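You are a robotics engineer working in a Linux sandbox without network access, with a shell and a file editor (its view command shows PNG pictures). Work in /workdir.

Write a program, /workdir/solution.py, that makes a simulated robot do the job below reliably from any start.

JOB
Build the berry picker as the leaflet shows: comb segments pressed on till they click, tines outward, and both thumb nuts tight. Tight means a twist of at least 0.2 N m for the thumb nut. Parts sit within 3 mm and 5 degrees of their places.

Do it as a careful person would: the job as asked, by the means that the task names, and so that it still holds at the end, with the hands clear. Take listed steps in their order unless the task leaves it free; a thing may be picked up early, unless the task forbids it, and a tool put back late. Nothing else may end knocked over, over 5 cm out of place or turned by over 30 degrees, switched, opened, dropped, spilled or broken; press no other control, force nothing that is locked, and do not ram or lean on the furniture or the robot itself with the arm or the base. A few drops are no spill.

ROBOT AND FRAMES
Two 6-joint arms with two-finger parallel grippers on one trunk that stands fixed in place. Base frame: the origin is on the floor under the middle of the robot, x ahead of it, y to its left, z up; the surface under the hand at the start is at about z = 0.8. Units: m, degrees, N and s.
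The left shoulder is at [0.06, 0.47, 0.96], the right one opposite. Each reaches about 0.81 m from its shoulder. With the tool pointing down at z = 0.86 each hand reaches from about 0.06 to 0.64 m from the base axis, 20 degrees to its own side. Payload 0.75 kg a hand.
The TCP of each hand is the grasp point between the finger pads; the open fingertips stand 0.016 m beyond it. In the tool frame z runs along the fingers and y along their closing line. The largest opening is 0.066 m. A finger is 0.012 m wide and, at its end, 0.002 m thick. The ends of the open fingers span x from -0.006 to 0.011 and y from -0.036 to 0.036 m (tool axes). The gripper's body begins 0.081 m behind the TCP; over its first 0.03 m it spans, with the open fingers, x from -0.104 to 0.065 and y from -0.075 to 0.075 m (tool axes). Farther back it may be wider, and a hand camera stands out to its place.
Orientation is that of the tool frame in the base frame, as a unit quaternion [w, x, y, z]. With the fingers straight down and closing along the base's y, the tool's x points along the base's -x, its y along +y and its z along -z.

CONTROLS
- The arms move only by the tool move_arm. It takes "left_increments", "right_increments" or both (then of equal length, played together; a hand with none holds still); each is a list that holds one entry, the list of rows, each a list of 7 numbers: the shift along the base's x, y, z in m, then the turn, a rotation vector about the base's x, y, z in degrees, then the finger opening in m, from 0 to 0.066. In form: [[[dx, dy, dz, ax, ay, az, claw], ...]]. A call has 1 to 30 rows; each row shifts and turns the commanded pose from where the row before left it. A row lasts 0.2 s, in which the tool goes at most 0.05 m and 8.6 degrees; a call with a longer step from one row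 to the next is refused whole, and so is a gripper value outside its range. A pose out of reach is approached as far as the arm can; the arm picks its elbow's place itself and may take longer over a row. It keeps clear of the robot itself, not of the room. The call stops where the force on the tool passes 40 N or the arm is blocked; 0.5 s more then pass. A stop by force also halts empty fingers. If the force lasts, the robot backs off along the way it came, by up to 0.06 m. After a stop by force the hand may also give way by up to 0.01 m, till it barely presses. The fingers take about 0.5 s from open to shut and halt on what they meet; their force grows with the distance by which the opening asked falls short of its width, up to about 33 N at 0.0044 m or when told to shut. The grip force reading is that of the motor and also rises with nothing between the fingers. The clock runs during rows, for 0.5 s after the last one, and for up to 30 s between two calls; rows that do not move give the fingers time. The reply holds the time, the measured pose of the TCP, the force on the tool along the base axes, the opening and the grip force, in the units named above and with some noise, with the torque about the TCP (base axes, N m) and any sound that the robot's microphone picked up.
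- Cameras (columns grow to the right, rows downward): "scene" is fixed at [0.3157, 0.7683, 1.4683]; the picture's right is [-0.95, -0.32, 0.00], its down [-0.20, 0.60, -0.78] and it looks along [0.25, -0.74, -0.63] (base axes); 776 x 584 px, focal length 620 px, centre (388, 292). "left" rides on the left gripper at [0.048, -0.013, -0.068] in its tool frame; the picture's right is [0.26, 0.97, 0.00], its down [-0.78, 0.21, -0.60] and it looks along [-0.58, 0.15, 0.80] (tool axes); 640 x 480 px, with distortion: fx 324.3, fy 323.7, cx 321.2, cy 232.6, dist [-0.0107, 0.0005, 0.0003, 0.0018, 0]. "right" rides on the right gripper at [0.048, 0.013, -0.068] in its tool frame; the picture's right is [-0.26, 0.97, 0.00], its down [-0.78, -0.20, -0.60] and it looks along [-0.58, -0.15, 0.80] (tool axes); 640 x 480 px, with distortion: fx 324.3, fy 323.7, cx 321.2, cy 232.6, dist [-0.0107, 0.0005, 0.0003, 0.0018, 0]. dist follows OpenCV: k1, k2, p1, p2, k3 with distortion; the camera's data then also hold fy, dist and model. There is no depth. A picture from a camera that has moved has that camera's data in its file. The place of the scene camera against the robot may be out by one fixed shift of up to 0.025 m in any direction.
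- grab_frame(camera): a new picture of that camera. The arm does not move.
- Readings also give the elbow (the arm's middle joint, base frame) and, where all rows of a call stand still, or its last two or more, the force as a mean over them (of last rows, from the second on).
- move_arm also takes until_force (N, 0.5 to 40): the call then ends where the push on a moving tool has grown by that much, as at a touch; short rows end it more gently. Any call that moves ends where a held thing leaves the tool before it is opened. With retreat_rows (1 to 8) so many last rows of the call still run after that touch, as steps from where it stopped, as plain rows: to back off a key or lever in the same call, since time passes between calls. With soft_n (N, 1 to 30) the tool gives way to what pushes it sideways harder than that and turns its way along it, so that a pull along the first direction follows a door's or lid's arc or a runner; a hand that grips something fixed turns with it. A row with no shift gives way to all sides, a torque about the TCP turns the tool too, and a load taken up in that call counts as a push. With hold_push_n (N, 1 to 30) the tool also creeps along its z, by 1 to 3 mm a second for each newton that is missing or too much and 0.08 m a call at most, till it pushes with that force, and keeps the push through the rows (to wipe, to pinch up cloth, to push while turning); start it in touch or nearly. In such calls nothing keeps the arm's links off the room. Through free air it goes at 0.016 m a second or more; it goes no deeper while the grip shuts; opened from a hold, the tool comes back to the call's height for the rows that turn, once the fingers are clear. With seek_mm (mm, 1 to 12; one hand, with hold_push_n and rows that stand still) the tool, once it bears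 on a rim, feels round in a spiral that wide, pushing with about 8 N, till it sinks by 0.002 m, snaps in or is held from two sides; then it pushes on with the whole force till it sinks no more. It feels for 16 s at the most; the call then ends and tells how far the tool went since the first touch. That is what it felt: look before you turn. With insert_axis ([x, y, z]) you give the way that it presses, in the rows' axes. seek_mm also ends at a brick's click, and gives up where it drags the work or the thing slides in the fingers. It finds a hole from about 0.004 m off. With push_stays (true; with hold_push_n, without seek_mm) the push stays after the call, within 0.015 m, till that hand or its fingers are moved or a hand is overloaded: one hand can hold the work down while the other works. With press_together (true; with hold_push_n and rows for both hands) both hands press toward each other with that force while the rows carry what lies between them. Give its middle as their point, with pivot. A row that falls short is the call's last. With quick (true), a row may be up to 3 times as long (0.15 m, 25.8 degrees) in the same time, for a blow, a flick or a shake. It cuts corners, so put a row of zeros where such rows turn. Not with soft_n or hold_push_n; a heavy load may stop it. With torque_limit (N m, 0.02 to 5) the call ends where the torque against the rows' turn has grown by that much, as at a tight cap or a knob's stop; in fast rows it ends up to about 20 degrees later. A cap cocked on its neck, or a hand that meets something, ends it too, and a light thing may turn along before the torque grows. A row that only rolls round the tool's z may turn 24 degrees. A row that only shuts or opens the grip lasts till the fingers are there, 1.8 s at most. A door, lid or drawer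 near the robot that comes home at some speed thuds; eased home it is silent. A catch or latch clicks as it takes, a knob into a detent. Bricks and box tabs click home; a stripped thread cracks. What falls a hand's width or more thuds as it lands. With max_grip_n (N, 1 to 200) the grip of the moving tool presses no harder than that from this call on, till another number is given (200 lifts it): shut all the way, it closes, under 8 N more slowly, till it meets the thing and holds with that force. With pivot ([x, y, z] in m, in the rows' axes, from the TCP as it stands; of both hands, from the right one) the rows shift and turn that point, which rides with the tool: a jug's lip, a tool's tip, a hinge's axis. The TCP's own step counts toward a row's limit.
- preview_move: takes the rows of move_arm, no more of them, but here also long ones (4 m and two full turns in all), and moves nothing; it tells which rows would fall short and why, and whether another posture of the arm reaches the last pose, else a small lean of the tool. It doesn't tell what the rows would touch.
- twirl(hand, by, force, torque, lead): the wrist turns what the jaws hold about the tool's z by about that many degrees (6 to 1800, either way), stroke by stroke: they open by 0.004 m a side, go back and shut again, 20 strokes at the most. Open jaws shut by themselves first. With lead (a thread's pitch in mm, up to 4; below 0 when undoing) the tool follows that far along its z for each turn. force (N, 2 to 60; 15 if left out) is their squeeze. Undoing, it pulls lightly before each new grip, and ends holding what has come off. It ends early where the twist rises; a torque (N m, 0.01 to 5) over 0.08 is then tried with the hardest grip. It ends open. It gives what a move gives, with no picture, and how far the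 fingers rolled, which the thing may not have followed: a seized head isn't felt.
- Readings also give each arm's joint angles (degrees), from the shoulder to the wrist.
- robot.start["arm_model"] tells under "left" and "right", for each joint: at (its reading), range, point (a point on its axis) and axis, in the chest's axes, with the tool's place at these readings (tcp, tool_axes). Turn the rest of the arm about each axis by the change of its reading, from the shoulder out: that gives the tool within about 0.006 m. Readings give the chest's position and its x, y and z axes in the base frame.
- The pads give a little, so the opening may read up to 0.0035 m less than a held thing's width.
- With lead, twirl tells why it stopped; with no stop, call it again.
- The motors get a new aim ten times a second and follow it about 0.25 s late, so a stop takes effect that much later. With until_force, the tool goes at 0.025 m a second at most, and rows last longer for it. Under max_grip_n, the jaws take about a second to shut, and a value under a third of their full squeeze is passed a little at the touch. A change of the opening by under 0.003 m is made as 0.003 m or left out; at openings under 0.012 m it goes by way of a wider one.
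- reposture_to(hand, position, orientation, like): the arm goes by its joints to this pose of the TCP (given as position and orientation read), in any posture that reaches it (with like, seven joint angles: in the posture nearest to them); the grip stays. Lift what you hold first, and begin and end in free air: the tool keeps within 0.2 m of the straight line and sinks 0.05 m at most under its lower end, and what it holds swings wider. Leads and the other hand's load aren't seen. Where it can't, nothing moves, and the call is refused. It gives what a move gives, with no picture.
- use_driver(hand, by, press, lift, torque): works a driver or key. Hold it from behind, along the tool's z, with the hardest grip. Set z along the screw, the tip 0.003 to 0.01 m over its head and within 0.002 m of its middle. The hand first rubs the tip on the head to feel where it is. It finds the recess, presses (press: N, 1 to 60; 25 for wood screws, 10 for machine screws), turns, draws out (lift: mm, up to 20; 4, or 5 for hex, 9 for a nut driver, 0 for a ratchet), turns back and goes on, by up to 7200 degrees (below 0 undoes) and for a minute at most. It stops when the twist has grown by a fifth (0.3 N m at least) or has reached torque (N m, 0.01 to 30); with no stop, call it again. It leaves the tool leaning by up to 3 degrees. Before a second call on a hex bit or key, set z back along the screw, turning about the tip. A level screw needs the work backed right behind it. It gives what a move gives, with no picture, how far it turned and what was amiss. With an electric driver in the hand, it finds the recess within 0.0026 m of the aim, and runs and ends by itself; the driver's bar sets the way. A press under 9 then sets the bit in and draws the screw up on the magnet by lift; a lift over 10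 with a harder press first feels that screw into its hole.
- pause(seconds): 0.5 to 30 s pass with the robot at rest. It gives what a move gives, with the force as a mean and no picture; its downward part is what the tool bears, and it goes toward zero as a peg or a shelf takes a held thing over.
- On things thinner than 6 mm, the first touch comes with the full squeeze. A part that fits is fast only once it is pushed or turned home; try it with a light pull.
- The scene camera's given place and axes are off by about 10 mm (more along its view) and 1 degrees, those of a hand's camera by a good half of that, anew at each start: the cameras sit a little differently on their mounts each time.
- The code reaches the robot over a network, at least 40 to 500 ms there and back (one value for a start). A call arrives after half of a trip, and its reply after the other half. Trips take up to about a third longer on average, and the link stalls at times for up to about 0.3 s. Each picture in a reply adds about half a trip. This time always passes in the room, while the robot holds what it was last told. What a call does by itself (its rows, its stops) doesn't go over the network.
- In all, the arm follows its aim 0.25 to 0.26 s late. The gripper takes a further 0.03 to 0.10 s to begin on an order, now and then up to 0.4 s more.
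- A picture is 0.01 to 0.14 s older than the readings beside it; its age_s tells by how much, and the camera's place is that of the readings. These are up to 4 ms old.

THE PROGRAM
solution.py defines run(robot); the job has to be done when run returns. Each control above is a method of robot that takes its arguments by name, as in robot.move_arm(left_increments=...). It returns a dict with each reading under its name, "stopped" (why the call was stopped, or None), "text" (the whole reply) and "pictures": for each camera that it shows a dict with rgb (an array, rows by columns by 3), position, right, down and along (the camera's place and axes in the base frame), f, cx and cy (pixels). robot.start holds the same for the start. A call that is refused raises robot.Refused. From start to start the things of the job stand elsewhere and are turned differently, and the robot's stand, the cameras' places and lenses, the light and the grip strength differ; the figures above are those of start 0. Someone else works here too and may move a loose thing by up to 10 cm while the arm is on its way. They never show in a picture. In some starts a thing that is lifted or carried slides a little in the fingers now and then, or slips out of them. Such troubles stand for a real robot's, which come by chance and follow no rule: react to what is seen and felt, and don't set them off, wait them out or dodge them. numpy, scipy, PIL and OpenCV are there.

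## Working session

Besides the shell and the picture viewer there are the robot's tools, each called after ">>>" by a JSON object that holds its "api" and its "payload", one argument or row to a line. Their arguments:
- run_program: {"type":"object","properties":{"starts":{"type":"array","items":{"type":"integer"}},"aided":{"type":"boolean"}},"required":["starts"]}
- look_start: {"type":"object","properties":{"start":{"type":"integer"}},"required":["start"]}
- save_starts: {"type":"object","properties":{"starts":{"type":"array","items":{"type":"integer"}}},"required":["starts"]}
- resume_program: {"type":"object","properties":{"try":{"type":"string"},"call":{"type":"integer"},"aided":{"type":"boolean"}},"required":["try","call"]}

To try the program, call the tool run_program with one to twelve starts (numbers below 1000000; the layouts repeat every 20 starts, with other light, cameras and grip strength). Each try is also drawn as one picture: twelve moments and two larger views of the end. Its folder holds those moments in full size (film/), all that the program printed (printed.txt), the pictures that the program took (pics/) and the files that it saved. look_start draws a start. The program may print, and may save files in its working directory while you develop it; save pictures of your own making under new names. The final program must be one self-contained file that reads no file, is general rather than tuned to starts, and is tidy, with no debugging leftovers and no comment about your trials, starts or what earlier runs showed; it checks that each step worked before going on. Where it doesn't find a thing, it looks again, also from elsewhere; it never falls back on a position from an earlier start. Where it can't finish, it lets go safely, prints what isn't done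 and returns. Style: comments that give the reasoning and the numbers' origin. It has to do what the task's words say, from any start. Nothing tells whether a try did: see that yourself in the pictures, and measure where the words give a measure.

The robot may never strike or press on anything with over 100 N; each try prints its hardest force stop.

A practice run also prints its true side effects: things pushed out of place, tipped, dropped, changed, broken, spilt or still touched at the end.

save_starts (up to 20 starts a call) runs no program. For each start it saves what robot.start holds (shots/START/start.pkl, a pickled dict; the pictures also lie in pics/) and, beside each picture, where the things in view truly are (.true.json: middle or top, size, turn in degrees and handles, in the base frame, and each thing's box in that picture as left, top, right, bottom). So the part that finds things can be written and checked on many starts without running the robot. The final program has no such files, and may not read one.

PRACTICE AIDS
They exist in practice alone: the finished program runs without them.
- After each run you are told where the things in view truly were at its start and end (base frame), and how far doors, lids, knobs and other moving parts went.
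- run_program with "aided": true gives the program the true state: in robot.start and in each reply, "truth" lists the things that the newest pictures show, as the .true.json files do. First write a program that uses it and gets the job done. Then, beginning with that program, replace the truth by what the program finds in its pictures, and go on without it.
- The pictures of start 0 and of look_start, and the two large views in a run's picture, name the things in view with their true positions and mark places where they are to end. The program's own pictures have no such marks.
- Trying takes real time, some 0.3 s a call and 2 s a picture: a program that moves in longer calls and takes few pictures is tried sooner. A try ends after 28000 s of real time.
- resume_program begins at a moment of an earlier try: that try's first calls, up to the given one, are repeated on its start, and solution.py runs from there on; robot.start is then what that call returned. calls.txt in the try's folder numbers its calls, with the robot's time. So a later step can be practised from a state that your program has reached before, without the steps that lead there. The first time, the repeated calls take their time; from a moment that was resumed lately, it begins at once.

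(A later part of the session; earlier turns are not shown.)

>>> {"api": "run_program", "payload": {
  "starts": [140,141,145,146,147,149,150,152,154,155,156,158],
  "aided": true
}}

```text
start 140: the program ran to its end; ended at 1659 s after 866 calls; force stops 0; side effects: none; picture: runs/038_start140/film.png
truly, at the start (base frame, m): clamp bar middle [0.485, -0.265, 0.829], turned -90.0 degrees; picker side middle [0.555, 0.285, 0.852], turned -90.0 degrees; picker side middle [0.555, 0.225, 0.852], turned -90.0 degrees; picker back middle [0.605, -0.245, 0.852], turned -90.0 degrees; berry gate middle [0.555, -0.245, 0.847], turned -90.0 degrees; handle plate middle [0.376, -0.284, 0.84], turned -143.0 degrees; comb segment middle [0.497, 0.362, 0.824], turned 112.0 degrees; comb segment middle [0.368, 0.363, 0.824], turned 119.0 degrees; comb segment middle [0.375, -0.053, 0.824], turned -13.0 degrees; comb segment middle [0.403, 0.235, 0.824], turned 78.0 degrees; comb segment middle [0.464, 0.13, 0.824], turned -113.0 degrees; comb segment middle [0.347, 0.122, 0.824], turned 78.0 degrees; thumb nut middle [0.295, -0.163, 0.823], turned -102.0 degrees; thumb nut middle [0.521, -0.095, 0.823], turned -1.0 degrees; picker floor middle [0.475, 0.005, 0.862], turned -90.0 degrees; picker work board middle [0.495, 0.005, 0.807], turned -90.0 degrees
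truly, at the end (base frame, m): clamp bar middle [0.395, -0.006, 0.839], turned 88.0 degrees; picker side middle [0.446, -0.069, 0.856], turned -92.0 degrees; picker side middle [0.451, 0.054, 0.856], turned -92.0 degrees; berry gate middle [0.418, -0.007, 0.86], turned -92.0 degrees; handle plate middle [0.46, -0.008, 0.912], turned 88.0 degrees; comb segment middle [0.355, -0.031, 0.834], turned -92.0 degrees; comb segment middle [0.357, 0.023, 0.834], turned -92.0 degrees; comb segment middle [0.358, 0.04, 0.834], turned -92.0 degrees; comb segment middle [0.354, -0.049, 0.834], turned -92.0 degrees; comb segment middle [0.356, 0.005, 0.834], turned -92.0 degrees; comb segment middle [0.356, -0.013, 0.834], turned -92.0 degrees; thumb nut middle [0.462, 0.053, 0.903], turned -122.0 degrees; thumb nut middle [0.458, -0.07, 0.903], turned -116.0 degrees; grow bag rim middle [0.479, 0.586, 0.993]; open grow bag middle [0.479, 0.586, 0.876], turned -90.0 degrees
The gate hangs 0.2 mm off the middle.
ALL DONE
[]

start 141: the program ran to its end; ended at 1522 s after 939 calls; force stops 0; side effects: none; picture: runs/038_start141/film.png
truly, at the start (base frame, m): clamp bar middle [0.485, -0.365, 0.829], turned -90.0 degrees; picker side middle [0.555, 0.185, 0.852], turned -90.0 degrees; picker side middle [0.555, 0.125, 0.852], turned -90.0 degrees; picker back middle [0.605, -0.345, 0.852], turned -90.0 degrees; berry gate middle [0.555, -0.345, 0.847], turned -90.0 degrees; handle plate middle [0.385, -0.375, 0.84], turned -90.0 degrees; comb segment middle [0.395, 0.257, 0.824], turned -90.0 degrees; comb segment middle [0.395, 0.209, 0.824], turned -90.0 degrees; comb segment middle [0.344, -0.07, 0.824], turned -108.0 degrees; comb segment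 middle [0.488, 0.05, 0.824], turned 174.0 degrees; comb segment middle [0.397, 0.117, 0.824], turned 6.0 degrees; comb segment middle [0.395, 0.017, 0.824], turned -90.0 degrees; thumb nut middle [0.325, -0.188, 0.823], turned -140.0 degrees; thumb nut middle [0.356, -0.134, 0.823], turned 16.0 degrees; picker floor middle [0.475, -0.095, 0.862], turned -90.0 degrees; picker work board middle [0.495, -0.095, 0.807], turned -90.0 degrees
truly, at the end (base frame, m): clamp bar middle [0.385, -0.056, 0.839], turned -85.0 degrees; picker side middle [0.444, -0.113, 0.856], turned -85.0 degrees; picker side middle [0.434, 0.011, 0.856], turned -86.0 degrees; berry gate middle [0.409, -0.052, 0.86], turned 95.0 degrees; handle plate middle [0.451, -0.05, 0.912], turned 95.0 degrees; comb segment middle [0.35, -0.104, 0.834], turned -85.0 degrees; comb segment middle [0.349, -0.086, 0.834], turned -85.0 degrees; comb segment middle [0.343, -0.014, 0.834], turned -85.0 degrees; comb segment middle [0.344, -0.032, 0.834], turned -85.0 degrees; comb segment middle [0.346, -0.05, 0.834], turned -85.0 degrees; comb segment middle [0.347, -0.068, 0.834], turned -85.0 degrees; thumb nut middle [0.445, 0.011, 0.903], turned -86.0 degrees; thumb nut middle [0.456, -0.112, 0.903], turned -59.0 degrees; grow bag rim middle [0.479, 0.486, 0.993]; open grow bag middle [0.479, 0.486, 0.876], turned -90.0 degrees
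The gate hangs 1.5 mm off the middle.
ALL DONE
[]

start 145: the program ran to its end; ended at 1574 s after 955 calls; force stops 0; side effects: none; picture: runs/038_start145/film.png
truly, at the start (base frame, m): clamp bar middle [0.526, -0.411, 0.829], turned 118.0 degrees; picker side middle [0.605, 0.185, 0.852], turned -90.0 degrees; picker side middle [0.605, 0.125, 0.852], turned -90.0 degrees; picker back middle [0.655, -0.345, 0.852], turned -90.0 degrees; berry gate middle [0.605, -0.345, 0.847], turned -90.0 degrees; handle plate middle [0.395, -0.295, 0.84], turned 94.0 degrees; comb segment middle [0.462, 0.308, 0.809], turned -87.0 degrees; comb segment middle [0.414, 0.109, 0.824], turned -90.0 degrees; comb segment middle [0.361, 0.253, 0.824], turned -29.0 degrees; comb segment middle [0.37, -0.086, 0.824], turned -24.0 degrees; comb segment middle [0.506, 0.209, 0.824], turned -165.0 degrees; comb segment middle [0.444, 0.017, 0.824], turned -90.0 degrees; thumb nut middle [0.51, -0.252, 0.823], turned 137.0 degrees; thumb nut middle [0.524, 0.049, 0.823], turned 77.0 degrees; picker floor middle [0.525, -0.095, 0.862], turned -90.0 degrees; picker work board middle [0.545, -0.095, 0.807], turned -90.0 degrees
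truly, at the end (base frame, m): clamp bar middle [0.385, -0.051, 0.839], turned 94.0 degrees; picker side middle [0.435, 0.013, 0.856], turned -86.0 degrees; picker side middle [0.444, -0.11, 0.856], turned -86.0 degrees; berry gate middle [0.41, -0.05, 0.86], turned 94.0 degrees; handle plate middle [0.45, -0.047, 0.912], turned -86.0 degrees; comb segment middle [0.35, -0.099, 0.834], turned -86.0 degrees; comb segment middle [0.346, -0.045, 0.834], turned -86.0 degrees; comb segment middle [0.347, -0.063, 0.834], turned -86.0 degrees; comb segment middle [0.343, -0.009, 0.834], turned -86.0 degrees; comb segment middle [0.348, -0.081, 0.834], turned -86.0 degrees; comb segment middle [0.345, -0.027, 0.834], turned -86.0 degrees; thumb nut middle [0.446, 0.014, 0.903], turned 57.0 degrees; thumb nut middle [0.454, -0.108, 0.903], turned 108.0 degrees; grow bag rim middle [0.529, 0.486, 0.993]; open grow bag middle [0.529, 0.486, 0.876], turned -90.0 degrees
The gate hangs 0.2 mm off the middle.
ALL DONE
[]

start 146: the program ran to its end; ended at 1581 s after 913 calls; force stops 0; side effects: none; picture: runs/038_start146/film.png
truly, at the start (base frame, m): clamp bar middle [0.435, -0.215, 0.829], turned -90.0 degrees; picker side middle [0.505, 0.335, 0.852], turned -90.0 degrees; picker side middle [0.505, 0.275, 0.852], turned -90.0 degrees; picker back middle [0.555, -0.195, 0.852], turned -90.0 degrees; berry gate middle [0.505, -0.195, 0.847], turned -90.0 degrees; handle plate middle [0.317, -0.272, 0.84], turned -179.0 degrees; comb segment middle [0.344, 0.407, 0.824], turned -90.0 degrees; comb segment middle [0.344, 0.359, 0.824], turned -90.0 degrees; comb segment middle [0.344, 0.311, 0.824], turned -90.0 degrees; comb segment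 middle [0.342, 0.264, 0.824], turned -104.0 degrees; comb segment middle [0.358, 0.178, 0.824], turned -138.0 degrees; comb segment middle [0.268, 0.065, 0.824], turned 29.0 degrees; thumb nut middle [0.322, -0.076, 0.823], turned 170.0 degrees; thumb nut middle [0.462, -0.097, 0.823], turned 142.0 degrees; back wall block middle [0.53, -0.195, 0.824], turned -90.0 degrees; picker floor middle [0.425, 0.055, 0.862], turned -90.0 degrees
truly, at the end (base frame, m): clamp bar middle [0.339, 0.044, 0.839], turned -104.0 degrees; picker side middle [0.377, -0.029, 0.856], turned -104.0 degrees; picker side middle [0.407, 0.091, 0.856], turned -105.0 degrees; berry gate middle [0.363, 0.037, 0.86], turned -104.0 degrees; handle plate middle [0.403, 0.028, 0.912], turned 76.0 degrees; comb segment middle [0.291, 0.009, 0.834], turned -104.0 degrees; comb segment middle [0.3, 0.044, 0.834], turned -104.0 degrees; comb segment middle [0.308, 0.079, 0.834], turned -104.0 degrees; comb segment middle [0.304, 0.062, 0.834], turned -104.0 degrees; comb segment middle [0.295, 0.027, 0.834], turned -104.0 degrees; comb segment middle [0.313, 0.097, 0.834], turned -104.0 degrees; thumb nut middle [0.418, 0.087, 0.903], turned 62.0 degrees; thumb nut middle [0.388, -0.032, 0.903], turned -19.0 degrees; grow bag rim middle [0.429, 0.636, 0.993]; side wall block middle [0.515, 0.305, 0.824], turned 0.0 degrees; back wall block middle [0.529, -0.195, 0.824], turned -91.0 degrees
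CHECKPOINT 909 trouble 00:48:22 cpu 173 t 1571.8 1534.8
END too many troubles
['a gate may hang off the middle']

start 147: the program ran to its end; ended at 1590 s after 904 calls; force stops 0; side effects: none; picture: runs/038_start147/film.png
truly, at the start (base frame, m): clamp bar middle [0.444, -0.353, 0.822], turned -105.0 degrees; picker side middle [0.505, 0.285, 0.852], turned -90.0 degrees; picker side middle [0.505, 0.225, 0.852], turned -90.0 degrees; picker back middle [0.555, -0.245, 0.852], turned -90.0 degrees; berry gate middle [0.505, -0.245, 0.847], turned -90.0 degrees; handle plate middle [0.336, -0.295, 0.84], turned 88.0 degrees; comb segment middle [0.38, 0.375, 0.824], turned -113.0 degrees; comb segment middle [0.302, 0.319, 0.824], turned 87.0 degrees; comb segment middle [0.393, 0.252, 0.824], turned 21.0 degrees; comb segment middle [0.477, 0.137, 0.824], turned 48.0 degrees; comb segment middle [0.289, 0.205, 0.824], turned -78.0 degrees; comb segment middle [0.31, 0.114, 0.824], turned -146.0 degrees; thumb nut middle [0.337, -0.187, 0.823], turned 14.0 degrees; thumb nut middle [0.258, 0.012, 0.823], turned -91.0 degrees; picker floor middle [0.425, 0.005, 0.862], turned -90.0 degrees; picker work board middle [0.445, 0.005, 0.807], turned -90.0 degrees
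truly, at the end (base frame, m): clamp bar middle [0.357, 0.005, 0.839], turned 84.0 degrees; picker side middle [0.418, 0.06, 0.856], turned -95.0 degrees; picker side middle [0.406, -0.062, 0.856], turned -95.0 degrees; berry gate middle [0.382, 0.001, 0.86], turned 84.0 degrees; handle plate middle [0.422, -0.002, 0.912], turned -96.0 degrees; comb segment middle [0.315, -0.036, 0.834], turned -96.0 degrees; comb segment middle [0.316, -0.018, 0.834], turned -96.0 degrees; comb segment middle [0.322, 0.036, 0.834], turned -96.0 degrees; comb segment middle [0.32, 0.018, 0.834], turned -96.0 degrees; comb segment middle [0.324, 0.054, 0.834], turned -96.0 degrees; comb segment middle [0.318, 0.0, 0.834], turned -96.0 degrees; thumb nut middle [0.417, -0.063, 0.903], turned -60.0 degrees; thumb nut middle [0.429, 0.059, 0.903], turned -173.0 degrees; grow bag rim middle [0.429, 0.586, 0.993]; open grow bag middle [0.429, 0.586, 0.876], turned -90.0 degrees; side wall block middle [0.515, 0.255, 0.824], turned 0.0 degrees
The gate hangs 1.4 mm off the middle.
ALL DONE
[]

start 149: the program ran to its end; ended at 1626 s after 877 calls; force stops 0; side effects: none; picture: runs/038_start149/film.png
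truly, at the start (base frame, m): clamp bar middle [0.443, -0.29, 0.829], turned 81.0 degrees; picker side middle [0.505, 0.235, 0.852], turned -90.0 degrees; picker side middle [0.505, 0.175, 0.852], turned -90.0 degrees; picker back middle [0.555, -0.295, 0.852], turned -90.0 degrees; berry gate middle [0.505, -0.295, 0.847], turned -90.0 degrees; handle plate middle [0.335, -0.325, 0.84], turned -90.0 degrees; comb segment middle [0.267, 0.287, 0.824], turned 178.0 degrees; comb segment middle [0.421, 0.321, 0.824], turned -121.0 degrees; comb segment middle [0.362, 0.205, 0.824], turned -76.0 degrees; comb segment middle [0.252, -0.027, 0.824], turned 169.0 degrees; comb segment middle [0.252, 0.138, 0.824], turned 165.0 degrees; comb segment middle [0.345, 0.067, 0.824], turned -90.0 degrees; thumb nut middle [0.26, -0.224, 0.823], turned -99.0 degrees; thumb nut middle [0.282, -0.152, 0.823], turned 84.0 degrees; picker floor middle [0.425, -0.045, 0.862], turned -90.0 degrees; picker work board middle [0.445, -0.045, 0.807], turned -90.0 degrees
truly, at the end (base frame, m): clamp bar middle [0.365, -0.023, 0.839], turned -92.0 degrees; picker side middle [0.416, -0.087, 0.856], turned -93.0 degrees; picker side middle [0.422, 0.036, 0.856], turned -93.0 degrees; berry gate middle [0.389, -0.024, 0.86], turned 87.0 degrees; handle plate middle [0.431, -0.026, 0.912], turned 87.0 degrees; comb segment middle [0.326, -0.049, 0.834], turned -93.0 degrees; comb segment middle [0.325, -0.067, 0.834], turned -93.0 degrees; comb segment middle [0.328, 0.005, 0.834], turned -93.0 degrees; comb segment middle [0.329, 0.023, 0.834], turned -93.0 degrees; comb segment middle [0.327, -0.013, 0.834], turned -93.0 degrees; comb segment middle [0.327, -0.031, 0.834], turned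 -93.0 degrees; thumb nut middle [0.428, -0.088, 0.903], turned -139.0 degrees; thumb nut middle [0.434, 0.035, 0.903], turned 132.0 degrees; grow bag rim middle [0.429, 0.536, 0.993]; open grow bag middle [0.429, 0.536, 0.876], turned -90.0 degrees; back wall block middle [0.529, -0.295, 0.824], turned -90.0 degrees
The gate hangs 0.0 mm off the middle.
ALL DONE
[]

start 150: the program ran to its end; ended at 1539 s after 901 calls; force stops 0; side effects: none; picture: runs/038_start150/film.png
truly, at the start (base frame, m): clamp bar middle [0.485, -0.265, 0.829], turned -90.0 degrees; picker side middle [0.555, 0.285, 0.852], turned -90.0 degrees; picker side middle [0.555, 0.225, 0.852], turned -90.0 degrees; picker back middle [0.605, -0.245, 0.852], turned -90.0 degrees; berry gate middle [0.555, -0.245, 0.847], turned -90.0 degrees; handle plate middle [0.363, -0.366, 0.84], turned 165.0 degrees; comb segment middle [0.392, 0.26, 0.824], turned -70.0 degrees; comb segment middle [0.395, 0.309, 0.824], turned -90.0 degrees; comb segment middle [0.331, 0.065, 0.824], turned -72.0 degrees; comb segment middle [0.395, 0.213, 0.824], turned -90.0 degrees; comb segment middle [0.499, -0.095, 0.824], turned -77.0 degrees; comb segment middle [0.48, 0.148, 0.824], turned -4.0 degrees; thumb nut middle [0.312, -0.195, 0.823], turned 60.0 degrees; thumb nut middle [0.375, -0.02, 0.823], turned 140.0 degrees; picker floor middle [0.475, 0.005, 0.862], turned -90.0 degrees; picker work board middle [0.495, 0.005, 0.807], turned -90.0 degrees
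truly, at the end (base frame, m): clamp bar middle [0.395, -0.005, 0.839], turned -93.0 degrees; picker side middle [0.453, 0.053, 0.856], turned -94.0 degrees; picker side middle [0.446, -0.069, 0.856], turned -94.0 degrees; berry gate middle [0.419, -0.004, 0.86], turned -93.0 degrees; handle plate middle [0.46, -0.009, 0.912], turned -93.0 degrees; comb segment middle [0.357, 0.006, 0.834], turned -93.0 degrees; comb segment middle [0.356, -0.012, 0.834], turned -93.0 degrees; comb segment middle [0.359, 0.042, 0.834], turned -93.0 degrees; comb segment middle [0.358, 0.024, 0.834], turned -93.0 degrees; comb segment middle [0.355, -0.03, 0.834], turned -93.0 degrees; comb segment middle [0.354, -0.048, 0.834], turned -93.0 degrees; thumb nut middle [0.464, 0.053, 0.903], turned 8.0 degrees; thumb nut middle [0.457, -0.07, 0.903], turned -21.0 degrees; grow bag rim middle [0.479, 0.586, 0.993]; open grow bag middle [0.479, 0.586, 0.876], turned -90.0 degrees
The gate hangs 1.8 mm off the middle.
ALL DONE
[]

start 152: the program ran to its end; ended at 1470 s after 877 calls; force stops 0; side effects: none; picture: runs/038_start152/film.png
truly, at the start (base frame, m): clamp bar middle [0.477, -0.217, 0.829], turned -77.0 degrees; picker side middle [0.555, 0.235, 0.852], turned -90.0 degrees; picker side middle [0.555, 0.175, 0.852], turned -90.0 degrees; picker back middle [0.605, -0.295, 0.852], turned -90.0 degrees; berry gate middle [0.555, -0.295, 0.847], turned -90.0 degrees; handle plate middle [0.419, -0.421, 0.84], turned -50.0 degrees; comb segment middle [0.542, 0.323, 0.824], turned 115.0 degrees; comb segment middle [0.395, 0.259, 0.824], turned -90.0 degrees; comb segment middle [0.395, 0.211, 0.824], turned -90.0 degrees; comb segment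 middle [0.343, 0.154, 0.824], turned -60.0 degrees; comb segment middle [0.454, 0.124, 0.824], turned -99.0 degrees; comb segment middle [0.395, 0.067, 0.824], turned -90.0 degrees; thumb nut middle [0.329, -0.139, 0.823], turned -128.0 degrees; thumb nut middle [0.361, -0.013, 0.823], turned 78.0 degrees; picker floor middle [0.475, -0.045, 0.862], turned -90.0 degrees; picker work board middle [0.495, -0.045, 0.807], turned -90.0 degrees
truly, at the end (base frame, m): clamp bar middle [0.391, -0.032, 0.839], turned -92.0 degrees; picker side middle [0.448, 0.026, 0.856], turned -92.0 degrees; picker side middle [0.442, -0.097, 0.856], turned -92.0 degrees; berry gate middle [0.416, -0.033, 0.86], turned 87.0 degrees; handle plate middle [0.457, -0.036, 0.912], turned 87.0 degrees; comb segment middle [0.352, -0.04, 0.834], turned -92.0 degrees; comb segment middle [0.351, -0.076, 0.834], turned -92.0 degrees; comb segment middle [0.354, 0.014, 0.834], turned -92.0 degrees; comb segment middle [0.354, -0.004, 0.834], turned -92.0 degrees; comb segment middle [0.353, -0.022, 0.834], turned -92.0 degrees; comb segment middle [0.352, -0.058, 0.835], turned -92.0 degrees; thumb nut middle [0.459, 0.026, 0.903], turned -62.0 degrees; thumb nut middle [0.454, -0.097, 0.903], turned 3.0 degrees; grow bag rim middle [0.479, 0.536, 0.993]; open grow bag middle [0.479, 0.536, 0.876], turned -90.0 degrees
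The gate hangs 0.9 mm off the middle.
ALL DONE
[]

start 154: the program ran to its end; ended at 1646 s after 890 calls; force stops 1, the hardest at 40 N; side effects: none; picture: runs/038_start154/film.png
truly, at the start (base frame, m): clamp bar middle [0.472, -0.346, 0.829], turned -85.0 degrees; picker side middle [0.555, 0.135, 0.852], turned -90.0 degrees; picker side middle [0.555, 0.075, 0.852], turned -90.0 degrees; picker back middle [0.605, -0.395, 0.852], turned -90.0 degrees; berry gate middle [0.555, -0.395, 0.847], turned -90.0 degrees; handle plate middle [0.432, -0.523, 0.84], turned 173.0 degrees; comb segment middle [0.454, 0.22, 0.824], turned 125.0 degrees; comb segment middle [0.315, 0.119, 0.824], turned 1.0 degrees; comb segment middle [0.394, 0.111, 0.824], turned -90.0 degrees; comb segment middle [0.445, -0.052, 0.824], turned 91.0 degrees; comb segment middle [0.394, 0.015, 0.824], turned -90.0 degrees; comb segment middle [0.348, -0.171, 0.824], turned -8.0 degrees; thumb nut middle [0.3, -0.254, 0.823], turned -22.0 degrees; thumb nut middle [0.32, -0.385, 0.823], turned -74.0 degrees; picker floor middle [0.475, -0.145, 0.862], turned -90.0 degrees; picker work board middle [0.495, -0.145, 0.807], turned -90.0 degrees
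truly, at the end (base frame, m): clamp bar middle [0.364, -0.09, 0.839], turned -95.0 degrees; picker side middle [0.424, -0.033, 0.856], turned -96.0 degrees; picker side middle [0.412, -0.156, 0.856], turned -95.0 degrees; berry gate middle [0.389, -0.091, 0.86], turned -96.0 degrees; handle plate middle [0.43, -0.096, 0.912], turned 85.0 degrees; comb segment middle [0.322, -0.131, 0.834], turned -95.0 degrees; comb segment middle [0.325, -0.096, 0.834], turned -95.0 degrees; comb segment middle [0.323, -0.113, 0.834], turned -95.0 degrees; comb segment middle [0.33, -0.042, 0.834], turned -95.0 degrees; comb segment middle [0.327, -0.078, 0.834], turned -95.0 degrees; comb segment middle [0.328, -0.06, 0.834], turned -95.0 degrees; thumb nut middle [0.435, -0.035, 0.903], turned 41.0 degrees; thumb nut middle [0.424, -0.157, 0.903], turned -24.0 degrees; grow bag rim middle [0.479, 0.436, 0.993]; open grow bag middle [0.479, 0.436, 0.876], turned -90.0 degrees; picker floor middle [0.418, -0.095, 0.862], turned -95.0 degrees
ALL DONE
[]
TRUTH floor [-57.  50.  -5.] [('bar', -54.2, 0.3, 10.0, 0, 0), ('side', 0.6, 62.3, 10.0, -1, 0), ('side', -0.7, -61.3, 10.0, 0, 0), ('gate', -30.2, 1.4, 19.0, -1, 1), ('lid', 12.0, 0.0, 71.0, 180, 0), ('comb', -54.0, -44.2, 10.0, 0, 1), ('comb', -54.1, -9.1, 10.0, 0, 1), ('comb', -54.6, -26.2, 10.0, 0, 1), ('comb', -53.8, 45.1, 10.0, 0, 0), ('comb', -53.6, 9.0, 10.0, 0, 1), ('comb', -54.2, 27.0, 10.0, 0, 0), ('nut', 11.7, 61.3, 80.0, 136, 0), ('nut', 11.4, -61.2, 80.0, 71, 0)]

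start 155: the program ran to its end; ended at 1457 s after 825 calls; force stops 0; side effects: none; picture: runs/038_start155/film.png
truly, at the start (base frame, m): clamp bar middle [0.515, -0.061, 0.829], turned 10.0 degrees; picker side middle [0.555, 0.335, 0.852], turned -90.0 degrees; picker side middle [0.555, 0.275, 0.852], turned -90.0 degrees; picker back middle [0.605, -0.195, 0.852], turned -90.0 degrees; berry gate middle [0.555, -0.195, 0.847], turned -90.0 degrees; handle plate middle [0.385, -0.225, 0.84], turned -90.0 degrees; comb segment middle [0.412, 0.358, 0.824], turned 81.0 degrees; comb segment middle [0.298, 0.081, 0.824], turned -4.0 degrees; comb segment middle [0.549, 0.398, 0.824], turned 84.0 degrees; comb segment middle [0.395, 0.263, 0.824], turned -90.0 degrees; comb segment middle [0.326, 0.194, 0.824], turned -52.0 degrees; comb segment middle [0.522, 0.194, 0.824], turned 134.0 degrees; thumb nut middle [0.392, -0.119, 0.823], turned 35.0 degrees; thumb nut middle [0.378, -0.043, 0.823], turned 155.0 degrees; picker floor middle [0.475, 0.055, 0.862], turned -90.0 degrees; picker work board middle [0.495, 0.055, 0.807], turned -90.0 degrees
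truly, at the end (base frame, m): clamp bar middle [0.362, 0.021, 0.839], turned 78.0 degrees; picker side middle [0.428, 0.071, 0.856], turned -102.0 degrees; picker side middle [0.404, -0.049, 0.856], turned -102.0 degrees; berry gate middle [0.388, 0.016, 0.86], turned -101.0 degrees; handle plate middle [0.426, 0.008, 0.912], turned 78.0 degrees; comb segment middle [0.327, 0.038, 0.834], turned -102.0 degrees; comb segment middle [0.334, 0.074, 0.834], turned -102.0 degrees; comb segment middle [0.316, -0.015, 0.834], turned -102.0 degrees; comb segment middle [0.33, 0.056, 0.834], turned -102.0 degrees; comb segment middle [0.323, 0.021, 0.834], turned -102.0 degrees; comb segment middle [0.319, 0.003, 0.834], turned -102.0 degrees; thumb nut middle [0.439, 0.069, 0.903], turned -41.0 degrees; thumb nut middle [0.414, -0.052, 0.903], turned 45.0 degrees; grow bag rim middle [0.479, 0.636, 0.993]
The gate hangs 0.3 mm off the middle.
ALL DONE
[]

start 156: the program ran to its end; ended at 1475 s after 806 calls; force stops 0; side effects: none; picture: runs/038_start156/film.png
truly, at the start (base frame, m): clamp bar middle [0.358, -0.241, 0.829], turned -65.0 degrees; picker side middle [0.505, 0.235, 0.852], turned -90.0 degrees; picker side middle [0.505, 0.175, 0.852], turned -90.0 degrees; picker back middle [0.555, -0.295, 0.852], turned -90.0 degrees; berry gate middle [0.505, -0.295, 0.847], turned -90.0 degrees; handle plate middle [0.335, -0.42, 0.84], turned -76.0 degrees; comb segment middle [0.429, 0.321, 0.824], turned 78.0 degrees; comb segment middle [0.345, 0.259, 0.824], turned -90.0 degrees; comb segment middle [0.274, 0.159, 0.824], turned -167.0 degrees; comb segment middle [0.28, -0.067, 0.824], turned 28.0 degrees; comb segment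 middle [0.449, 0.091, 0.824], turned 33.0 degrees; comb segment middle [0.366, 0.115, 0.824], turned -1.0 degrees; thumb nut middle [0.268, 0.017, 0.823], turned 79.0 degrees; thumb nut middle [0.262, -0.173, 0.823], turned -46.0 degrees; picker floor middle [0.425, -0.045, 0.862], turned -90.0 degrees; picker work board middle [0.445, -0.045, 0.807], turned -90.0 degrees
truly, at the end (base frame, m): clamp bar middle [0.374, -0.041, 0.839], turned -89.0 degrees; picker side middle [0.428, -0.102, 0.856], turned -89.0 degrees; picker side middle [0.427, 0.021, 0.856], turned -90.0 degrees; berry gate middle [0.398, -0.04, 0.86], turned 90.0 degrees; handle plate middle [0.439, -0.04, 0.912], turned 90.0 degrees; comb segment middle [0.336, -0.087, 0.834], turned -89.0 degrees; comb segment middle [0.336, -0.069, 0.834], turned -89.0 degrees; comb segment middle [0.335, -0.033, 0.834], turned -89.0 degrees; comb segment middle [0.335, 0.003, 0.834], turned -89.0 degrees; comb segment middle [0.335, -0.051, 0.834], turned -89.0 degrees; comb segment middle [0.335, -0.015, 0.834], turned -89.0 degrees; thumb nut middle [0.439, 0.021, 0.903], turned 116.0 degrees; thumb nut middle [0.44, -0.102, 0.903], turned 5.0 degrees; grow bag rim middle [0.429, 0.536, 0.993]; open grow bag middle [0.429, 0.536, 0.876], turned -90.0 degrees; back wall block middle [0.529, -0.295, 0.824], turned -90.0 degrees
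The gate hangs 0.7 mm off the middle.
ALL DONE
[]

start 158: the program ran to its end; ended at 1419 s after 837 calls; force stops 0; side effects: none; picture: runs/038_start158/film.png
truly, at the start (base frame, m): clamp bar middle [0.435, -0.315, 0.829], turned -90.0 degrees; picker side middle [0.505, 0.235, 0.852], turned -90.0 degrees; picker side middle [0.505, 0.175, 0.852], turned -90.0 degrees; picker back middle [0.555, -0.295, 0.852], turned -90.0 degrees; berry gate middle [0.505, -0.295, 0.847], turned -90.0 degrees; handle plate middle [0.324, -0.415, 0.84], turned 130.0 degrees; comb segment middle [0.345, 0.307, 0.824], turned -90.0 degrees; comb segment middle [0.345, 0.259, 0.824], turned -90.0 degrees; comb segment middle [0.345, 0.211, 0.824], turned -90.0 degrees; comb segment middle [0.345, 0.163, 0.824], turned -90.0 degrees; comb segment middle [0.366, 0.076, 0.824], turned 54.0 degrees; comb segment middle [0.291, -0.021, 0.824], turned 178.0 degrees; thumb nut middle [0.325, -0.257, 0.823], turned 85.0 degrees; thumb nut middle [0.476, -0.15, 0.823], turned 129.0 degrees; back wall block middle [0.53, -0.295, 0.824], turned -90.0 degrees; picker floor middle [0.425, -0.045, 0.862], turned -90.0 degrees
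truly, at the end (base frame, m): clamp bar middle [0.369, -0.041, 0.839], turned -93.0 degrees; picker side middle [0.426, 0.018, 0.856], turned -93.0 degrees; picker side middle [0.42, -0.105, 0.856], turned -93.0 degrees; berry gate middle [0.394, -0.041, 0.86], turned 87.0 degrees; handle plate middle [0.434, -0.044, 0.912], turned -93.0 degrees; comb segment middle [0.329, -0.084, 0.834], turned -93.0 degrees; comb segment middle [0.329, -0.067, 0.834], turned -93.0 degrees; comb segment middle [0.33, -0.049, 0.834], turned -93.0 degrees; comb segment middle [0.331, -0.031, 0.834], turned -93.0 degrees; comb segment middle [0.332, -0.013, 0.834], turned -93.0 degrees; comb segment middle [0.333, 0.005, 0.834], turned -93.0 degrees; thumb nut middle [0.432, -0.106, 0.903], turned 67.0 degrees; thumb nut middle [0.438, 0.017, 0.903], turned 29.0 degrees; grow bag rim middle [0.429, 0.536, 0.993]; open grow bag middle [0.429, 0.536, 0.876], turned -90.0 degrees; back wall block middle [0.53, -0.295, 0.824], turned -90.0 degrees
The gate hangs 1.2 mm off the middle.
ALL DONE
[]
```

```bash
cd /workdir/runs; for s in 140 141 145 146 147 149 150 152 154 155 156 158; do echo "== $s"; grep -E "Trying again|STOPPED|fit GATE|FLUSH|BESIDE|is tight|hangs" 038_start$s/log.txt | cut -c1-150; grep "^TRUTH" 038_start$s/log.txt | grep -o "('gate'[^)]*)" | tr '\n' ' '; echo; done
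```

```text
== 140
The thumb nut is tight, at about 0.37 N m.
The thumb nut is tight, at about 0.35 N m.
   fit GATE 0.53 n54/54 [ 0.3  3.3 -0.  -0.   0.3  0. ]
   BESIDE left [-29.75  79.47  67.07]
   FLUSH [-29.69  67.76  65.45] [-8.7, 7.4, 0.7]
   fit GATE 0.74 n54/54 [ 0.6 -0.2 -0.   0.   0.5  0. ]
The gate hangs 0.2 mm off the middle.
('gate', -30.0, 1.0, 19.0, -1, 0) ('gate', -30.0, 1.0, 19.0, -1, 0) ('gate', -30.0, 1.0, 19.0, 0, 0) ('gate', -30.9, 3.6, 19.0, 0, 0) ('gate', -29.9, 2.6, 19.0, -1, 0) ('gate', -30.2, 3.9, 19.0, 0, 1) ('gate', -31.2, 3.9, 19.0, 0, 2) ('gate', -31.0, -0.1, 19.0, 0, 0) 
== 141
Trying again: the thumb nut is not where it was
The thumb nut is tight, at about 0.39 N m.
The thumb nut is tight, at about 0.42 N m.
   fit GATE 0.68 n51/51 [ 0.8 -2.5  0.   0.   0.4 -0. ]
   BESIDE right [-30.42 -79.36  66.89]
   FLUSH [-29.59 -66.83  66.99] [-7.7, -5.7, 1.9]
   fit GATE 0.69 n39/39 [1.  1.5 0.  0.  0.1 0. ]
The gate hangs 1.5 mm off the middle.
('gate', -29.0, -1.5, 19.0, -180, 0) ('gate', -29.0, -1.5, 19.0, -180, 0) ('gate', -29.0, -1.5, 19.0, -180, 0) ('gate', -30.5, -2.8, 19.0, -180, 0) ('gate', -30.5, -2.8, 19.0, -180, 1) ('gate', -30.3, -2.4, 19.0, 180, 1) ('gate', -30.3, -2.4, 19.0, 180, 0) ('gate', -30.0, 1.6, 19.0, 180, 0) 
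== 145
The thumb nut is tight, at about 0.41 N m.
The thumb nut is tight, at about 0.34 N m.
   fit GATE 0.75 n54/54 [ 0.3 -2.6 -0.   0.   0.5 -0. ]
   BESIDE right [-30.1  -78.55  66.63]
   FLUSH [-30.77 -67.91  65.68] [-7.7, -5.7, 0.8]
   fit GATE 0.81 n54/54 [0.9 0.2 0.  0.  0.1 0. ]
The gate hangs 0.2 mm off the middle.
('gate', -28.0, -3.0, 19.0, 180, 2) ('gate', -29.0, -4.0, 19.0, 180, 0) ('gate', -29.1, -3.5, 19.0, 179, 0) ('gate', -29.3, -4.0, 19.0, 180, 0) ('gate', -29.4, -3.4, 19.0, 179, 0) ('gate', -28.3, -3.0, 19.0, 180, 4) ('gate', -29.3, -3.0, 19.0, 180, 0) ('gate', -29.1, 0.0, 19.0, 180, 0) 
== 146
Trying again: the handle plate is not where it was
The thumb nut is tight, at about 0.37 N m.
Trying again: the floor is not where it was
STOPPED time_s: 1147.0 | right hand out of reach, approached as far as the arm can: row 29 (row 29: joint 6 at its end (1 is at the shoulder); short b
Trying again: the right arm was stopped on its way
The thumb nut is tight, at about 0.33 N m.
   fit GATE 0.45 n54/54 [-5.2  7.2  0.   0.1 -0.7  0. ]
Trying again: the gate is not to be made out
   fit GATE 0.32 n54/54 [ 1.4  3.4 -0.  -0.1  0.6  0. ]
Trying again: the gate is not to be made out
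   fit GATE 0.34 n54/54 [ 1.2  3.5  0.  -0.  -0.   0. ]
Trying again: the gate is not to be made out
   fit GATE 0.42 n54/54 [ 1.3  3.5 -0.  -0.   0.   0. ]
Trying again: the gate is not to be made out
   fit GATE 0.48 n54/54 [ 1.4  3.5 -0.  -0.   0.1  0. ]
   BESIDE left [-28.95  80.44  66.64]
   FLUSH [-30.03  67.58  65.97] [-7.7, 6.1, 1.5]
   fit GATE 0.35 n27/27 [-0.  -0.1 -0.   0.  -0.1 -0. ]
Trying again: the gate is not to be made out
('gate', -28.9, 4.0, 19.0, 0, 0) ('gate', -28.9, 4.0, 19.0, 0, 0) ('gate', -29.9, 4.0, 19.0, 0, 1) ('gate', -28.3, 2.7, 19.0, 0, 1) ('gate', -29.5, 3.4, 19.0, 0, 0) ('gate', -29.6, 2.9, 19.0, 0, 0) ('gate', -29.6, 2.9, 19.0, 0, 0) ('gate', -29.6, 2.9, 19.0, 0, 0) ('gate', -29.6, 2.9, 19.0, 0, 0) ('gate', -29.6, 2.9, 19.0, 0, 0) ('gate', -29.6, 2.9, 19.0, 0, 0) ('gate', -29.6, -1.2, 19.0, 0, 0) 
== 147
The thumb nut is tight, at about 0.38 N m.
The thumb nut is tight, at about 0.32 N m.
   fit GATE 0.61 n54/54 [ 2.7 -1.4  0.  -0.1 -0.1 -0. ]
The gate hangs 1.4 mm off the middle.
('gate', -29.2, -2.5, 19.0, 180, 3) ('gate', -31.2, -2.4, 19.0, 180, 5) ('gate', -30.1, -1.4, 19.0, 180, 0) ('gate', -30.0, -3.0, 19.0, 180, 2) ('gate', -30.0, -2.0, 19.0, 180, 2) ('gate', -30.0, -1.1, 19.0, 180, 4) ('gate', -28.1, -0.9, 19.0, 180, 3) 
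== 149
Trying again: the comb segment is not where it was
Trying again: the floor has turned with the nut
The thumb nut is tight, at about 0.35 N m.
The thumb nut is tight, at about 0.42 N m.
   fit GATE 0.41 n51/51 [ 1.3  2.5 -0.  -0.   0.   0. ]
Trying again: the gate is not to be made out
   fit GATE 0.63 n54/54 [ 0.9  2.3 -0.  -0.1 -0.5  0. ]
   BESIDE left [-30.36  78.54  66.87]
   FLUSH [-30.72  68.5   64.8 ] [-8.4, 7.8, 2.1]
   fit GATE 0.41 n54/54 [ 0.4 -0.1  0.   0.   0.2  0. ]
Trying again: the gate is not to be made out
   fit GATE 0.48 n54/54 [ 0.1  0.  -0.   0.   0.3  0. ]
The gate hangs 0.0 mm off the middle.
('gate', -30.0, -4.0, 19.0, 179, 0) ('gate', -30.0, 4.0, 19.0, 179, 1) ('gate', -29.0, 4.0, 19.0, 180, 0) ('gate', -27.9, 2.0, 19.0, 180, 5) ('gate', -28.9, 3.0, 19.0, 180, 3) ('gate', -31.2, 2.4, 19.0, -180, 3) ('gate', -30.2, 2.4, 19.0, -180, 0) ('gate', -30.2, 2.4, 19.0, -180, 3) ('gate', -30.1, 0.4, 19.0, -180, 0) ('gate', -31.1, 0.4, 19.0, -180, 0) 
== 150
Trying again: the bar does not go on
The thumb nut is tight, at about 0.36 N m.
The thumb nut is tight, at about 0.39 N m.
   fit GATE 0.64 n54/54 [-0.7  1.8  0.   0.   0.7  0. ]
The gate hangs 1.8 mm off the middle.
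('gate', -29.0, 1.5, 19.0, 1, 0) ('gate', -30.0, 1.0, 19.0, -1, 0) ('gate', -32.0, 1.0, 19.0, 0, 6) ('gate', -28.9, 2.0, 19.0, -1, 2) ('gate', -29.0, 1.5, 19.0, 0, 1) ('gate', -28.2, 2.5, 19.0, 0, 3) ('gate', -30.2, 2.4, 19.0, 0, 3) 
== 152
The thumb nut is tight, at about 0.36 N m.
The thumb nut is tight, at about 0.34 N m.
   fit GATE 0.39 n40/40 [ 1.6 -2.7 -0.  -0.   0.7 -0. ]
Trying again: the gate is not to be made out
   fit GATE 0.52 n54/54 [ 1.3 -2.6  0.   0.   0.7 -0. ]
   BESIDE right [-29.35 -78.96  66.75]
   FLUSH [-29.45 -67.42  65.81] [-7.9, -6.0, 1.7]
   fit GATE 0.55 n54/54 [1.8 0.9 0.  0.  0.3 0. ]
The gate hangs 0.9 mm off the middle.
('gate', -29.0, 2.5, 19.0, 179, 0) ('gate', -28.9, 3.5, 19.0, 179, 0) ('gate', -28.9, 3.5, 19.0, 179, 0) ('gate', -29.1, -1.0, 19.0, 179, 0) ('gate', -29.1, -1.5, 19.0, 180, 0) ('gate', -28.9, -2.0, 19.0, 179, 0) ('gate', -28.9, -2.0, 19.0, 179, 0) ('gate', -28.9, -2.0, 19.0, 179, 0) ('gate', -29.1, 1.0, 19.0, 179, 0) 
== 154
STOPPED time_s: 252.2 | stops so far: 1, the hardest at 40 N | stopped in row 3 (left hand): the force on the tool passed its limit at 40 N (the readi
The thumb nut is tight, at about 0.38 N m.
The thumb nut is tight, at about 0.37 N m.
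   fit GATE 0.78 n54/54 [ 0.4  1.2 -0.  -0.1  0.6  0. ]
The gate hangs 1.2 mm off the middle.
('gate', -31.1, 1.9, 19.0, -1, 1) ('gate', -30.1, 1.4, 19.0, 0, 0) ('gate', -30.1, 1.4, 19.0, 0, 0) ('gate', -31.1, 0.8, 19.0, -1, 2) ('gate', -30.1, 0.9, 19.0, -1, 0) ('gate', -30.2, 1.4, 19.0, -1, 1) ('gate', -29.2, 1.5, 19.0, -1, 1) ('gate', -30.2, 1.4, 19.0, -1, 1) 
== 155
The thumb nut is tight, at about 0.40 N m.
STOPPED time_s: 1075.0 | stopped in row 6 (right hand): the held thing left the tool; the commanded pose is now the measured one [5.1, 3.9, 1.1]
Trying again: the thumb nut has slipped out of the fingers
The thumb nut is tight, at about 0.35 N m.
   fit GATE 0.45 n48/48 [ 1.  -0.3  0.   0.   0.4 -0. ]
The gate hangs 0.3 mm off the middle.
('gate', -29.0, -1.0, 19.0, 0, 1) ('gate', -29.0, -1.0, 19.0, 0, 0) ('gate', -29.0, -1.0, 19.0, 0, 0) ('gate', -29.1, -0.0, 19.0, 0, 1) ('gate', -28.4, -0.9, 19.0, 1, 3) ('gate', -30.6, -0.4, 19.0, 1, 3) 
== 156
The thumb nut is tight, at about 0.37 N m.
The thumb nut is tight, at about 0.43 N m.
   fit GATE 0.96 n54/54 [ 1.4  0.7  0.  -0.   0.1  0. ]
The gate hangs 0.7 mm off the middle.
('gate', -29.0, 4.0, 19.0, 179, 0) ('gate', -29.0, 3.0, 19.0, 179, 0) ('gate', -29.0, 4.0, 19.0, 179, 0) ('gate', -29.0, 0.0, 19.0, 180, 0) ('gate', -29.0, 0.0, 19.0, 180, 1) ('gate', -30.0, 1.5, 19.0, 179, 0) ('gate', -30.0, 1.5, 19.0, 179, 0) 
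== 158
STOPPED time_s: 670.7 | stopped in row 7 (right hand): the held thing left the tool; the commanded pose is now the measured one [1.7, 0.8, 1.0]
Trying again: the handle plate has slipped out of the fingers
The thumb nut is tight, at about 0.36 N m.
The thumb nut is tight, at about 0.34 N m.
   fit GATE 0.50 n53/53 [ 1.4  1.2  0.  -0.   0.9  0. ]
The gate hangs 1.2 mm off the middle.
('gate', -30.0, 2.0, 19.0, 180, 0) ('gate', -30.0, 2.0, 19.0, 179, 0) ('gate', -29.0, 2.0, 19.0, 180, 0) ('gate', -29.9, 2.0, 19.0, 179, 1) ('gate', -29.0, 0.5, 19.0, -180, 0) ('gate', -29.1, 1.5, 19.0, -180, 0) ('gate', -29.1, 1.5, 19.0, -180, 0) 
```

```bash
cd /workdir/runs; grep -n -B14 -A10 "STOPPED" 038_start154/log.txt | cut -c1-420
```

```text
168-   hover [1.88 0.52 2.63] [ 0.03 -0.1   0.15]
169-  [pic 35 call 110]
170-   fit held comb 0.54 n71/131 [ 0.1 -0.5  0.  -0.5  0.1  0.2]
171-   fit floor 0.56 n201/219 [-0.2  0.4 -0.1 -0.  -0.   0.1]
172-   miss [[2.1, 0.3, 3.2], [2.1, 0.3, 3.3]]
173-   hover [ 0.5   0.85 -1.58] [ 0.23  0.15 -0.  ]
174-  [pic 36 call 114]
175-   fit held comb 0.50 n72/132 [ 0.  -0.5  0.  -0.5  0.1  0.1]
176-   fit floor 0.49 n174/193 [ 0.4 -0.1  0.4 -0.   0.  -0. ]
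177-   miss [[0.1, 0.9, -2.1], [0.1, 0.9, -2.1]]
178-   ENTRY comb 0 loops 2 sunk [[0.7, 0.2, 4.3], [0.7, 0.1, 4.2]] [5.4, -9.7, 17.3] time_s: 245.5
179-   push 12 [-97.83  70.62  26.9 ] [8.5, -11.3, 22.4] time_s: 247.2
180-   push 16 [-98.01  70.92  25.9 ] [-3.3, 5.3, 25.4] time_s: 249.0
181-   push 20 [-98.    71.11  24.41] [2.6, -4.4, 31.0] time_s: 250.8
182:STOPPED time_s: 252.2 | stops so far: 1, the hardest at 40 N | stopped in row 3 (left hand): the force on the tool passed its limit at 40 N (the readings are from after the stop); the commanded pose is now the measured one [-7.9, 10.3, -1.7]
183-  [pic 37 call 126]
184-   TUG stays 0.25 follows 0.58
185-  [pic 38 call 131]
186-   fit floor 0.47 n321/430 [-3.2  2.9  0.5 -0.   0.1 -0.5]
187-In its place: comb segment
188-TRUTH floor [-47.  63.  -2.] [('comb', -54.1, 44.8, 10.0, 0, 0), ('comb', -53.9, 8.8, 11.0, 0, 2), ('comb', -54.5, 26.8, 10.0, 0, 0)]
189-CHECKPOINT 131 comb 00:06:16 cpu 46 t 264.0 211.4
190-  [pic 39 call 134]
191-   fit floor 0.60 n617/690 [-0.3 -0.2 -0.2 -0.1 -0.1 -0.1]
192-   push 12 [-100.2    72.73   26.85] [0.6, 0.7, 18.2] time_s: 283.0 | heard: snap | stops so far: 1, the hardest at 40 N
```

```bash
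cd /workdir/runs; grep -n -B28 -A22 "the floor is not where" 038_start146/log.txt | cut -c1-330; grep -n -B25 -A6 "has turned with" 038_start149/log.txt | cut -c1-250
```

```text
778-   fit floor 0.47 n122/122 [-0.2  0.4 -0.8  0.   0.  -0.2]
779-      truth [([0.419, 0.09, 0.903], 89.0, 0)] [([0.41, 0.028], -87.0)]
780-      turn -288 tool 0.29 up 0.29 0.0243 [9.3, -9.2, 2.2] [-0.03  0.92  2.13 -0.29  0.25 -0.54]
781-      turn -292 tool 0.36 up 0.36 0.0243 [5.3, -5.2, 0.6] [-0.16  1.18  2.14 -0.15  0.14 -0.69]
782-      turn -298 tool 0.40 up 0.40 0.0243 [-5.9, 6.8, -1.2] [ 0.24  1.13  2.03 -0.07  0.27 -0.81]
783-      turn -302 tool 0.37 up 0.37 0.0243 [-5.1, 6.4, -0.2] [ 0.7   1.2   1.72 -0.09  0.41 -0.64]
784-      turn -308 tool 0.38 up 0.38 0.0243 [-4.6, 5.6, 0.0] [-0.93  0.31  1.96  0.15 -0.13 -0.77]
785-      turn -312 tool 0.39 up 0.39 0.0243 [-7.0, 6.6, -0.9] [ 0.32  0.72  1.84  0.05  0.16 -0.73]
786-      turn -318 tool 0.47 up 0.47 0.0243 [0.9, -0.4, 0.1] [ 0.82  0.01  1.63 -0.11  0.24 -0.99]
787-   STROKE total 6.15 peak 0.37 33.0 time_s: 1085.6
788-The thumb nut is tight, at about 0.37 N m.
789-      truth [([0.418, 0.091, 0.903], 63.0, 0)] [([0.393, 0.034], -103.0)]
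790-TRUTH floor [-32. -21. -13.] [('bar', -54.1, -1.2, 10.0, 0, 0), ('side', 0.8, -61.4, 10.0, 0, 0), ('side', 0.1, 61.6, 10.0, -1, 0), ('back', 59.4, 0.4, 10.0, 180, 0), ('gate', -28.3, 2.7, 19.0, 0, 1), ('lid', 12.4, -0.2, 71.0, 180, 0), ('comb', -53.5, -45.9, 10.0, 0, 1), ('comb', -53.6, -10.0, 10.0, 0, 0), ('comb', -53.7, 25
791-CHECKPOINT 647 fast 00:32:31 cpu 122 t 1090.4 785.5
792-carry nut right 0.2 lean 5 [ 0.04 -0.15 -0.  ] [ 0.   -0.09  0.08]
793-  [pic 155 call 650]
794-   fit nut 0.65 n77/77 [ 0.8 -0.  -0.2 -0.   0.   5.2]
795-  [pic 156 call 652]
796-   fit nut 0.52 n77/77 [-0.2 -0.1 -0.   0.   0.  -0.6]
797-   hover [ 0.19 -0.07 -0.95 -0.11  0.17 -0.24]
798-   at part [-0.27 -0.51 -0.37 -0.08 -0.11 -0.26]
799-   gap 0.0247 0.026000000000000002
800-  [pic 157 call 658]
801-   fit held nut 0.52 n51/51 [ 0.   0.  -0.4 -0.   0.   0. ]
802-  [pic 158 call 660]
803-   fit held nut 0.52 n51/51 [ 0.   0.1 -0.4 -0.   0.   0. ]
804-   fit floor 0.05 n113/325 [-0.9 -0.3  0.   0.  -0.  -0.4]
805-   fit floor 0.12 n108/325 [ 0.9  5.8 -0.1  0.   0.  -6.6]
806:Trying again: the floor is not where it was
807-TRUE [('bar', -85.0, -10.0, 24.0, -103.0, 0), ('side', -45.0, -81.0, 41.0, -103.0, 0), ('side', -18.0, 39.0, 41.0, -104.0, 0), ('gate', -60.0, -12.0, 45.0, -103.0, 0), ('lid', -20.0, -24.0, 97.0, 77.0, 0), ('comb', -132.0, -45.0, 19.0, -103.0, 1), ('comb', -124.0, -10.0, 19.0, -103.0, 0), ('comb', -116.0, 25.0, 19.0, -103.0,
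808-CHECKPOINT 661 trouble 00:32:59 cpu 124 t 1094.7 1111.0
809-  [pic 159 call 665]
810-  [pic 160 call 667]
811-  [pic 161 call 669]
812-floor again 0.49603622642354467 [-16.68   6.63  -0.27  -0.03  -0.05 -15.43]
813-STOPPED time_s: 1147.0 | right hand out of reach, approached as far as the arm can: row 29 (row 29: joint 6 at its end (1 is at the shoulder); short by 0.007 m and 4.0 degrees) [-9.2, -11.2, -4.0]
814-Trying again: the right arm was stopped on its way
815-TRUE [('bar', -85.0, -10.0, 24.0, -103.0, 0), ('side', -45.0, -81.0, 41.0, -103.0, 0), ('side', -18.0, 39.0, 41.0, -104.0, 0), ('gate', -60.0, -12.0, 45.0, -103.0, 0), ('lid', -20.0, -24.0, 97.0, 77.0, 0), ('comb', -132.0, -45.0, 19.0, -103.0, 1), ('comb', -124.0, -10.0, 19.0, -103.0, 0), ('comb', -116.0, 25.0, 19.0, -103.0,
816-CHECKPOINT 673 trouble 00:33:57 cpu 134 t 1140.6 1147.8
817-  [pic 162 call 676]
818-   fit held nut 0.15 n51/51 [-0.  -1.1 -0.4  0.3 -0.  -0. ]
819-   fit      SLID 0.66 n52/52 [ 0.1  0.3 -6.6  0.2 -0.   0. ]
820-   put down [-0.41 -0.15  1.57  0.06 -0.08 -0.18]
821-  [pic 163 call 684]
822-  [pic 164 call 686]
823-  [pic 165 call 688]
824-         cand nut 0.76 0.98 [ -41. -152.   -0.] 0
825-         cand nut 0.82 0.98 [ -41. -152.   15.] 179
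826-found nut 1.27 [ -41. -152.   15.] -34 179
827-      no nut 1.24 [ -41. -152.   -0.] 9 0
828-      no nut 1.01 [ -41. -152.   -0.] 40 0
698-  [pic 151 call 596]
699-   fit floor 0.55 n115/115 [ 0.6  1.5 -0.8 -0.   0.   1. ]
700-      truth [([0.43, 0.031, 0.904], -26.0, 0)] [([0.427, -0.032], -82.0)]
701-      turn -274 tool -0.00 up 0.08 0.0243 [12.4, -17.3, 3.0] [-0.2   0.62  0.79 -0.05 -0.08 -0.16]
702-      turn -294 tool 0.03 up 0.13 0.0243 [10.8, -15.0, 3.2] [ 0.27  0.52  0.97 -0.06 -0.03 -0.07]
703-      turn -313 tool 0.07 up 0.11 0.0243 [8.2, -12.2, 1.6] [ 0.3   0.26  1.06 -0.34  0.1  -0.21]
704-      turn -332 tool -0.02 up 0.08 0.0243 [4.3, -6.7, -0.4] [ 0.6   0.11  1.08 -0.16  0.11  0.14]
705-      turn -351 tool 0.04 up 0.12 0.0243 [-10.5, 9.0, 2.3] [ 1.38 -0.61  1.06 -0.14  0.44 -0.16]
706-      turn -371 tool -0.01 up 0.11 0.0246 [-13.7, 11.5, 3.9] [ 0.74 -1.06  1.46  0.45  0.62  0.27]
707-      turn -390 tool -0.00 up 0.13 0.0243 [-14.4, 12.4, 3.0] [ 0.39 -1.34  1.6   0.31  0.3  -0.08]
708-   STROKE total 4.88 peak 0.02 28.7 time_s: 1100.7
709-  [pic 152 call 609]
710-   fit floor 0.53 n116/116 [ 0.5  2.  -0.8 -0.1  0.   0.6]
711-      truth [([0.429, 0.033, 0.904], -159.0, 0)] [([0.427, -0.03], -81.0)]
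712-      turn -274 tool 0.03 up 0.10 0.0251 [12.1, -16.2, 3.4] [-0.35 -1.06  0.19  0.32  0.04 -0.1 ]
713-      turn -294 tool 0.04 up 0.10 0.0248 [11.7, -16.6, 2.6] [-0.53 -1.08  0.15  0.04 -0.15 -0.21]
714-      turn -313 tool 0.06 up 0.11 0.0248 [10.9, -14.5, 3.1] [-0.63 -0.95  0.32 -0.13 -0.06 -0.26]
715-      turn -332 tool 0.08 up 0.11 0.0248 [11.8, -15.9, 2.5] [-0.53 -0.92  0.29 -0.11 -0.27 -0.17]
716-      turn -351 tool 0.07 up 0.13 0.0248 [-8.3, 8.8, 3.5] [-0.04 -0.98  0.42 -0.08 -0.35 -0.  ]
717-      turn -371 tool 0.13 up 0.16 0.0248 [-9.8, 7.8, 2.4] [-0.29 -0.93  0.59 -0.12 -0.07 -0.17]
718-      turn -390 tool 0.01 up 0.10 0.0248 [-12.7, 10.7, 2.3] [-0.59 -0.77  0.78  0.06  0.08  0.06]
719-   STROKE total 5.25 peak 0.07 28.7 time_s: 1119.2
720-  [pic 153 call 622]
721-   fit floor 0.53 n116/116 [ 0.5  0.9 -0.8 -0.1  0.   0.4]
722-      truth [([0.429, 0.034, 0.904], 66.0, 0)] [([0.428, -0.029], -81.0)]
723:Trying again: the floor has turned with the nut
724-TRUE [('bar', -50.0, 7.0, 24.0, -81.0, 0), ('side', 12.0, -44.0, 41.0, -81.0, 0), ('side', -7.0, 77.0, 41.0, -81.0, 0), ('gate', -27.0, 14.0, 45.0, 99.0, 0), ('lid', 14.0, 19.0, 97.0, 100.0, 0), ('comb', -84.0, -26.0, 19.0, -81.0, 0), ('comb', -8
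725-CHECKPOINT 623 trouble 00:32:48 cpu 131 t 1126.9 897.5
726-  [pic 154 call 626]
727-  [pic 155 call 629]
728-  [pic 156 call 631]
729-floor again 0.5685860070585427 [-0.6  -0.51 -0.39  0.05 -0.29  0.86]
```

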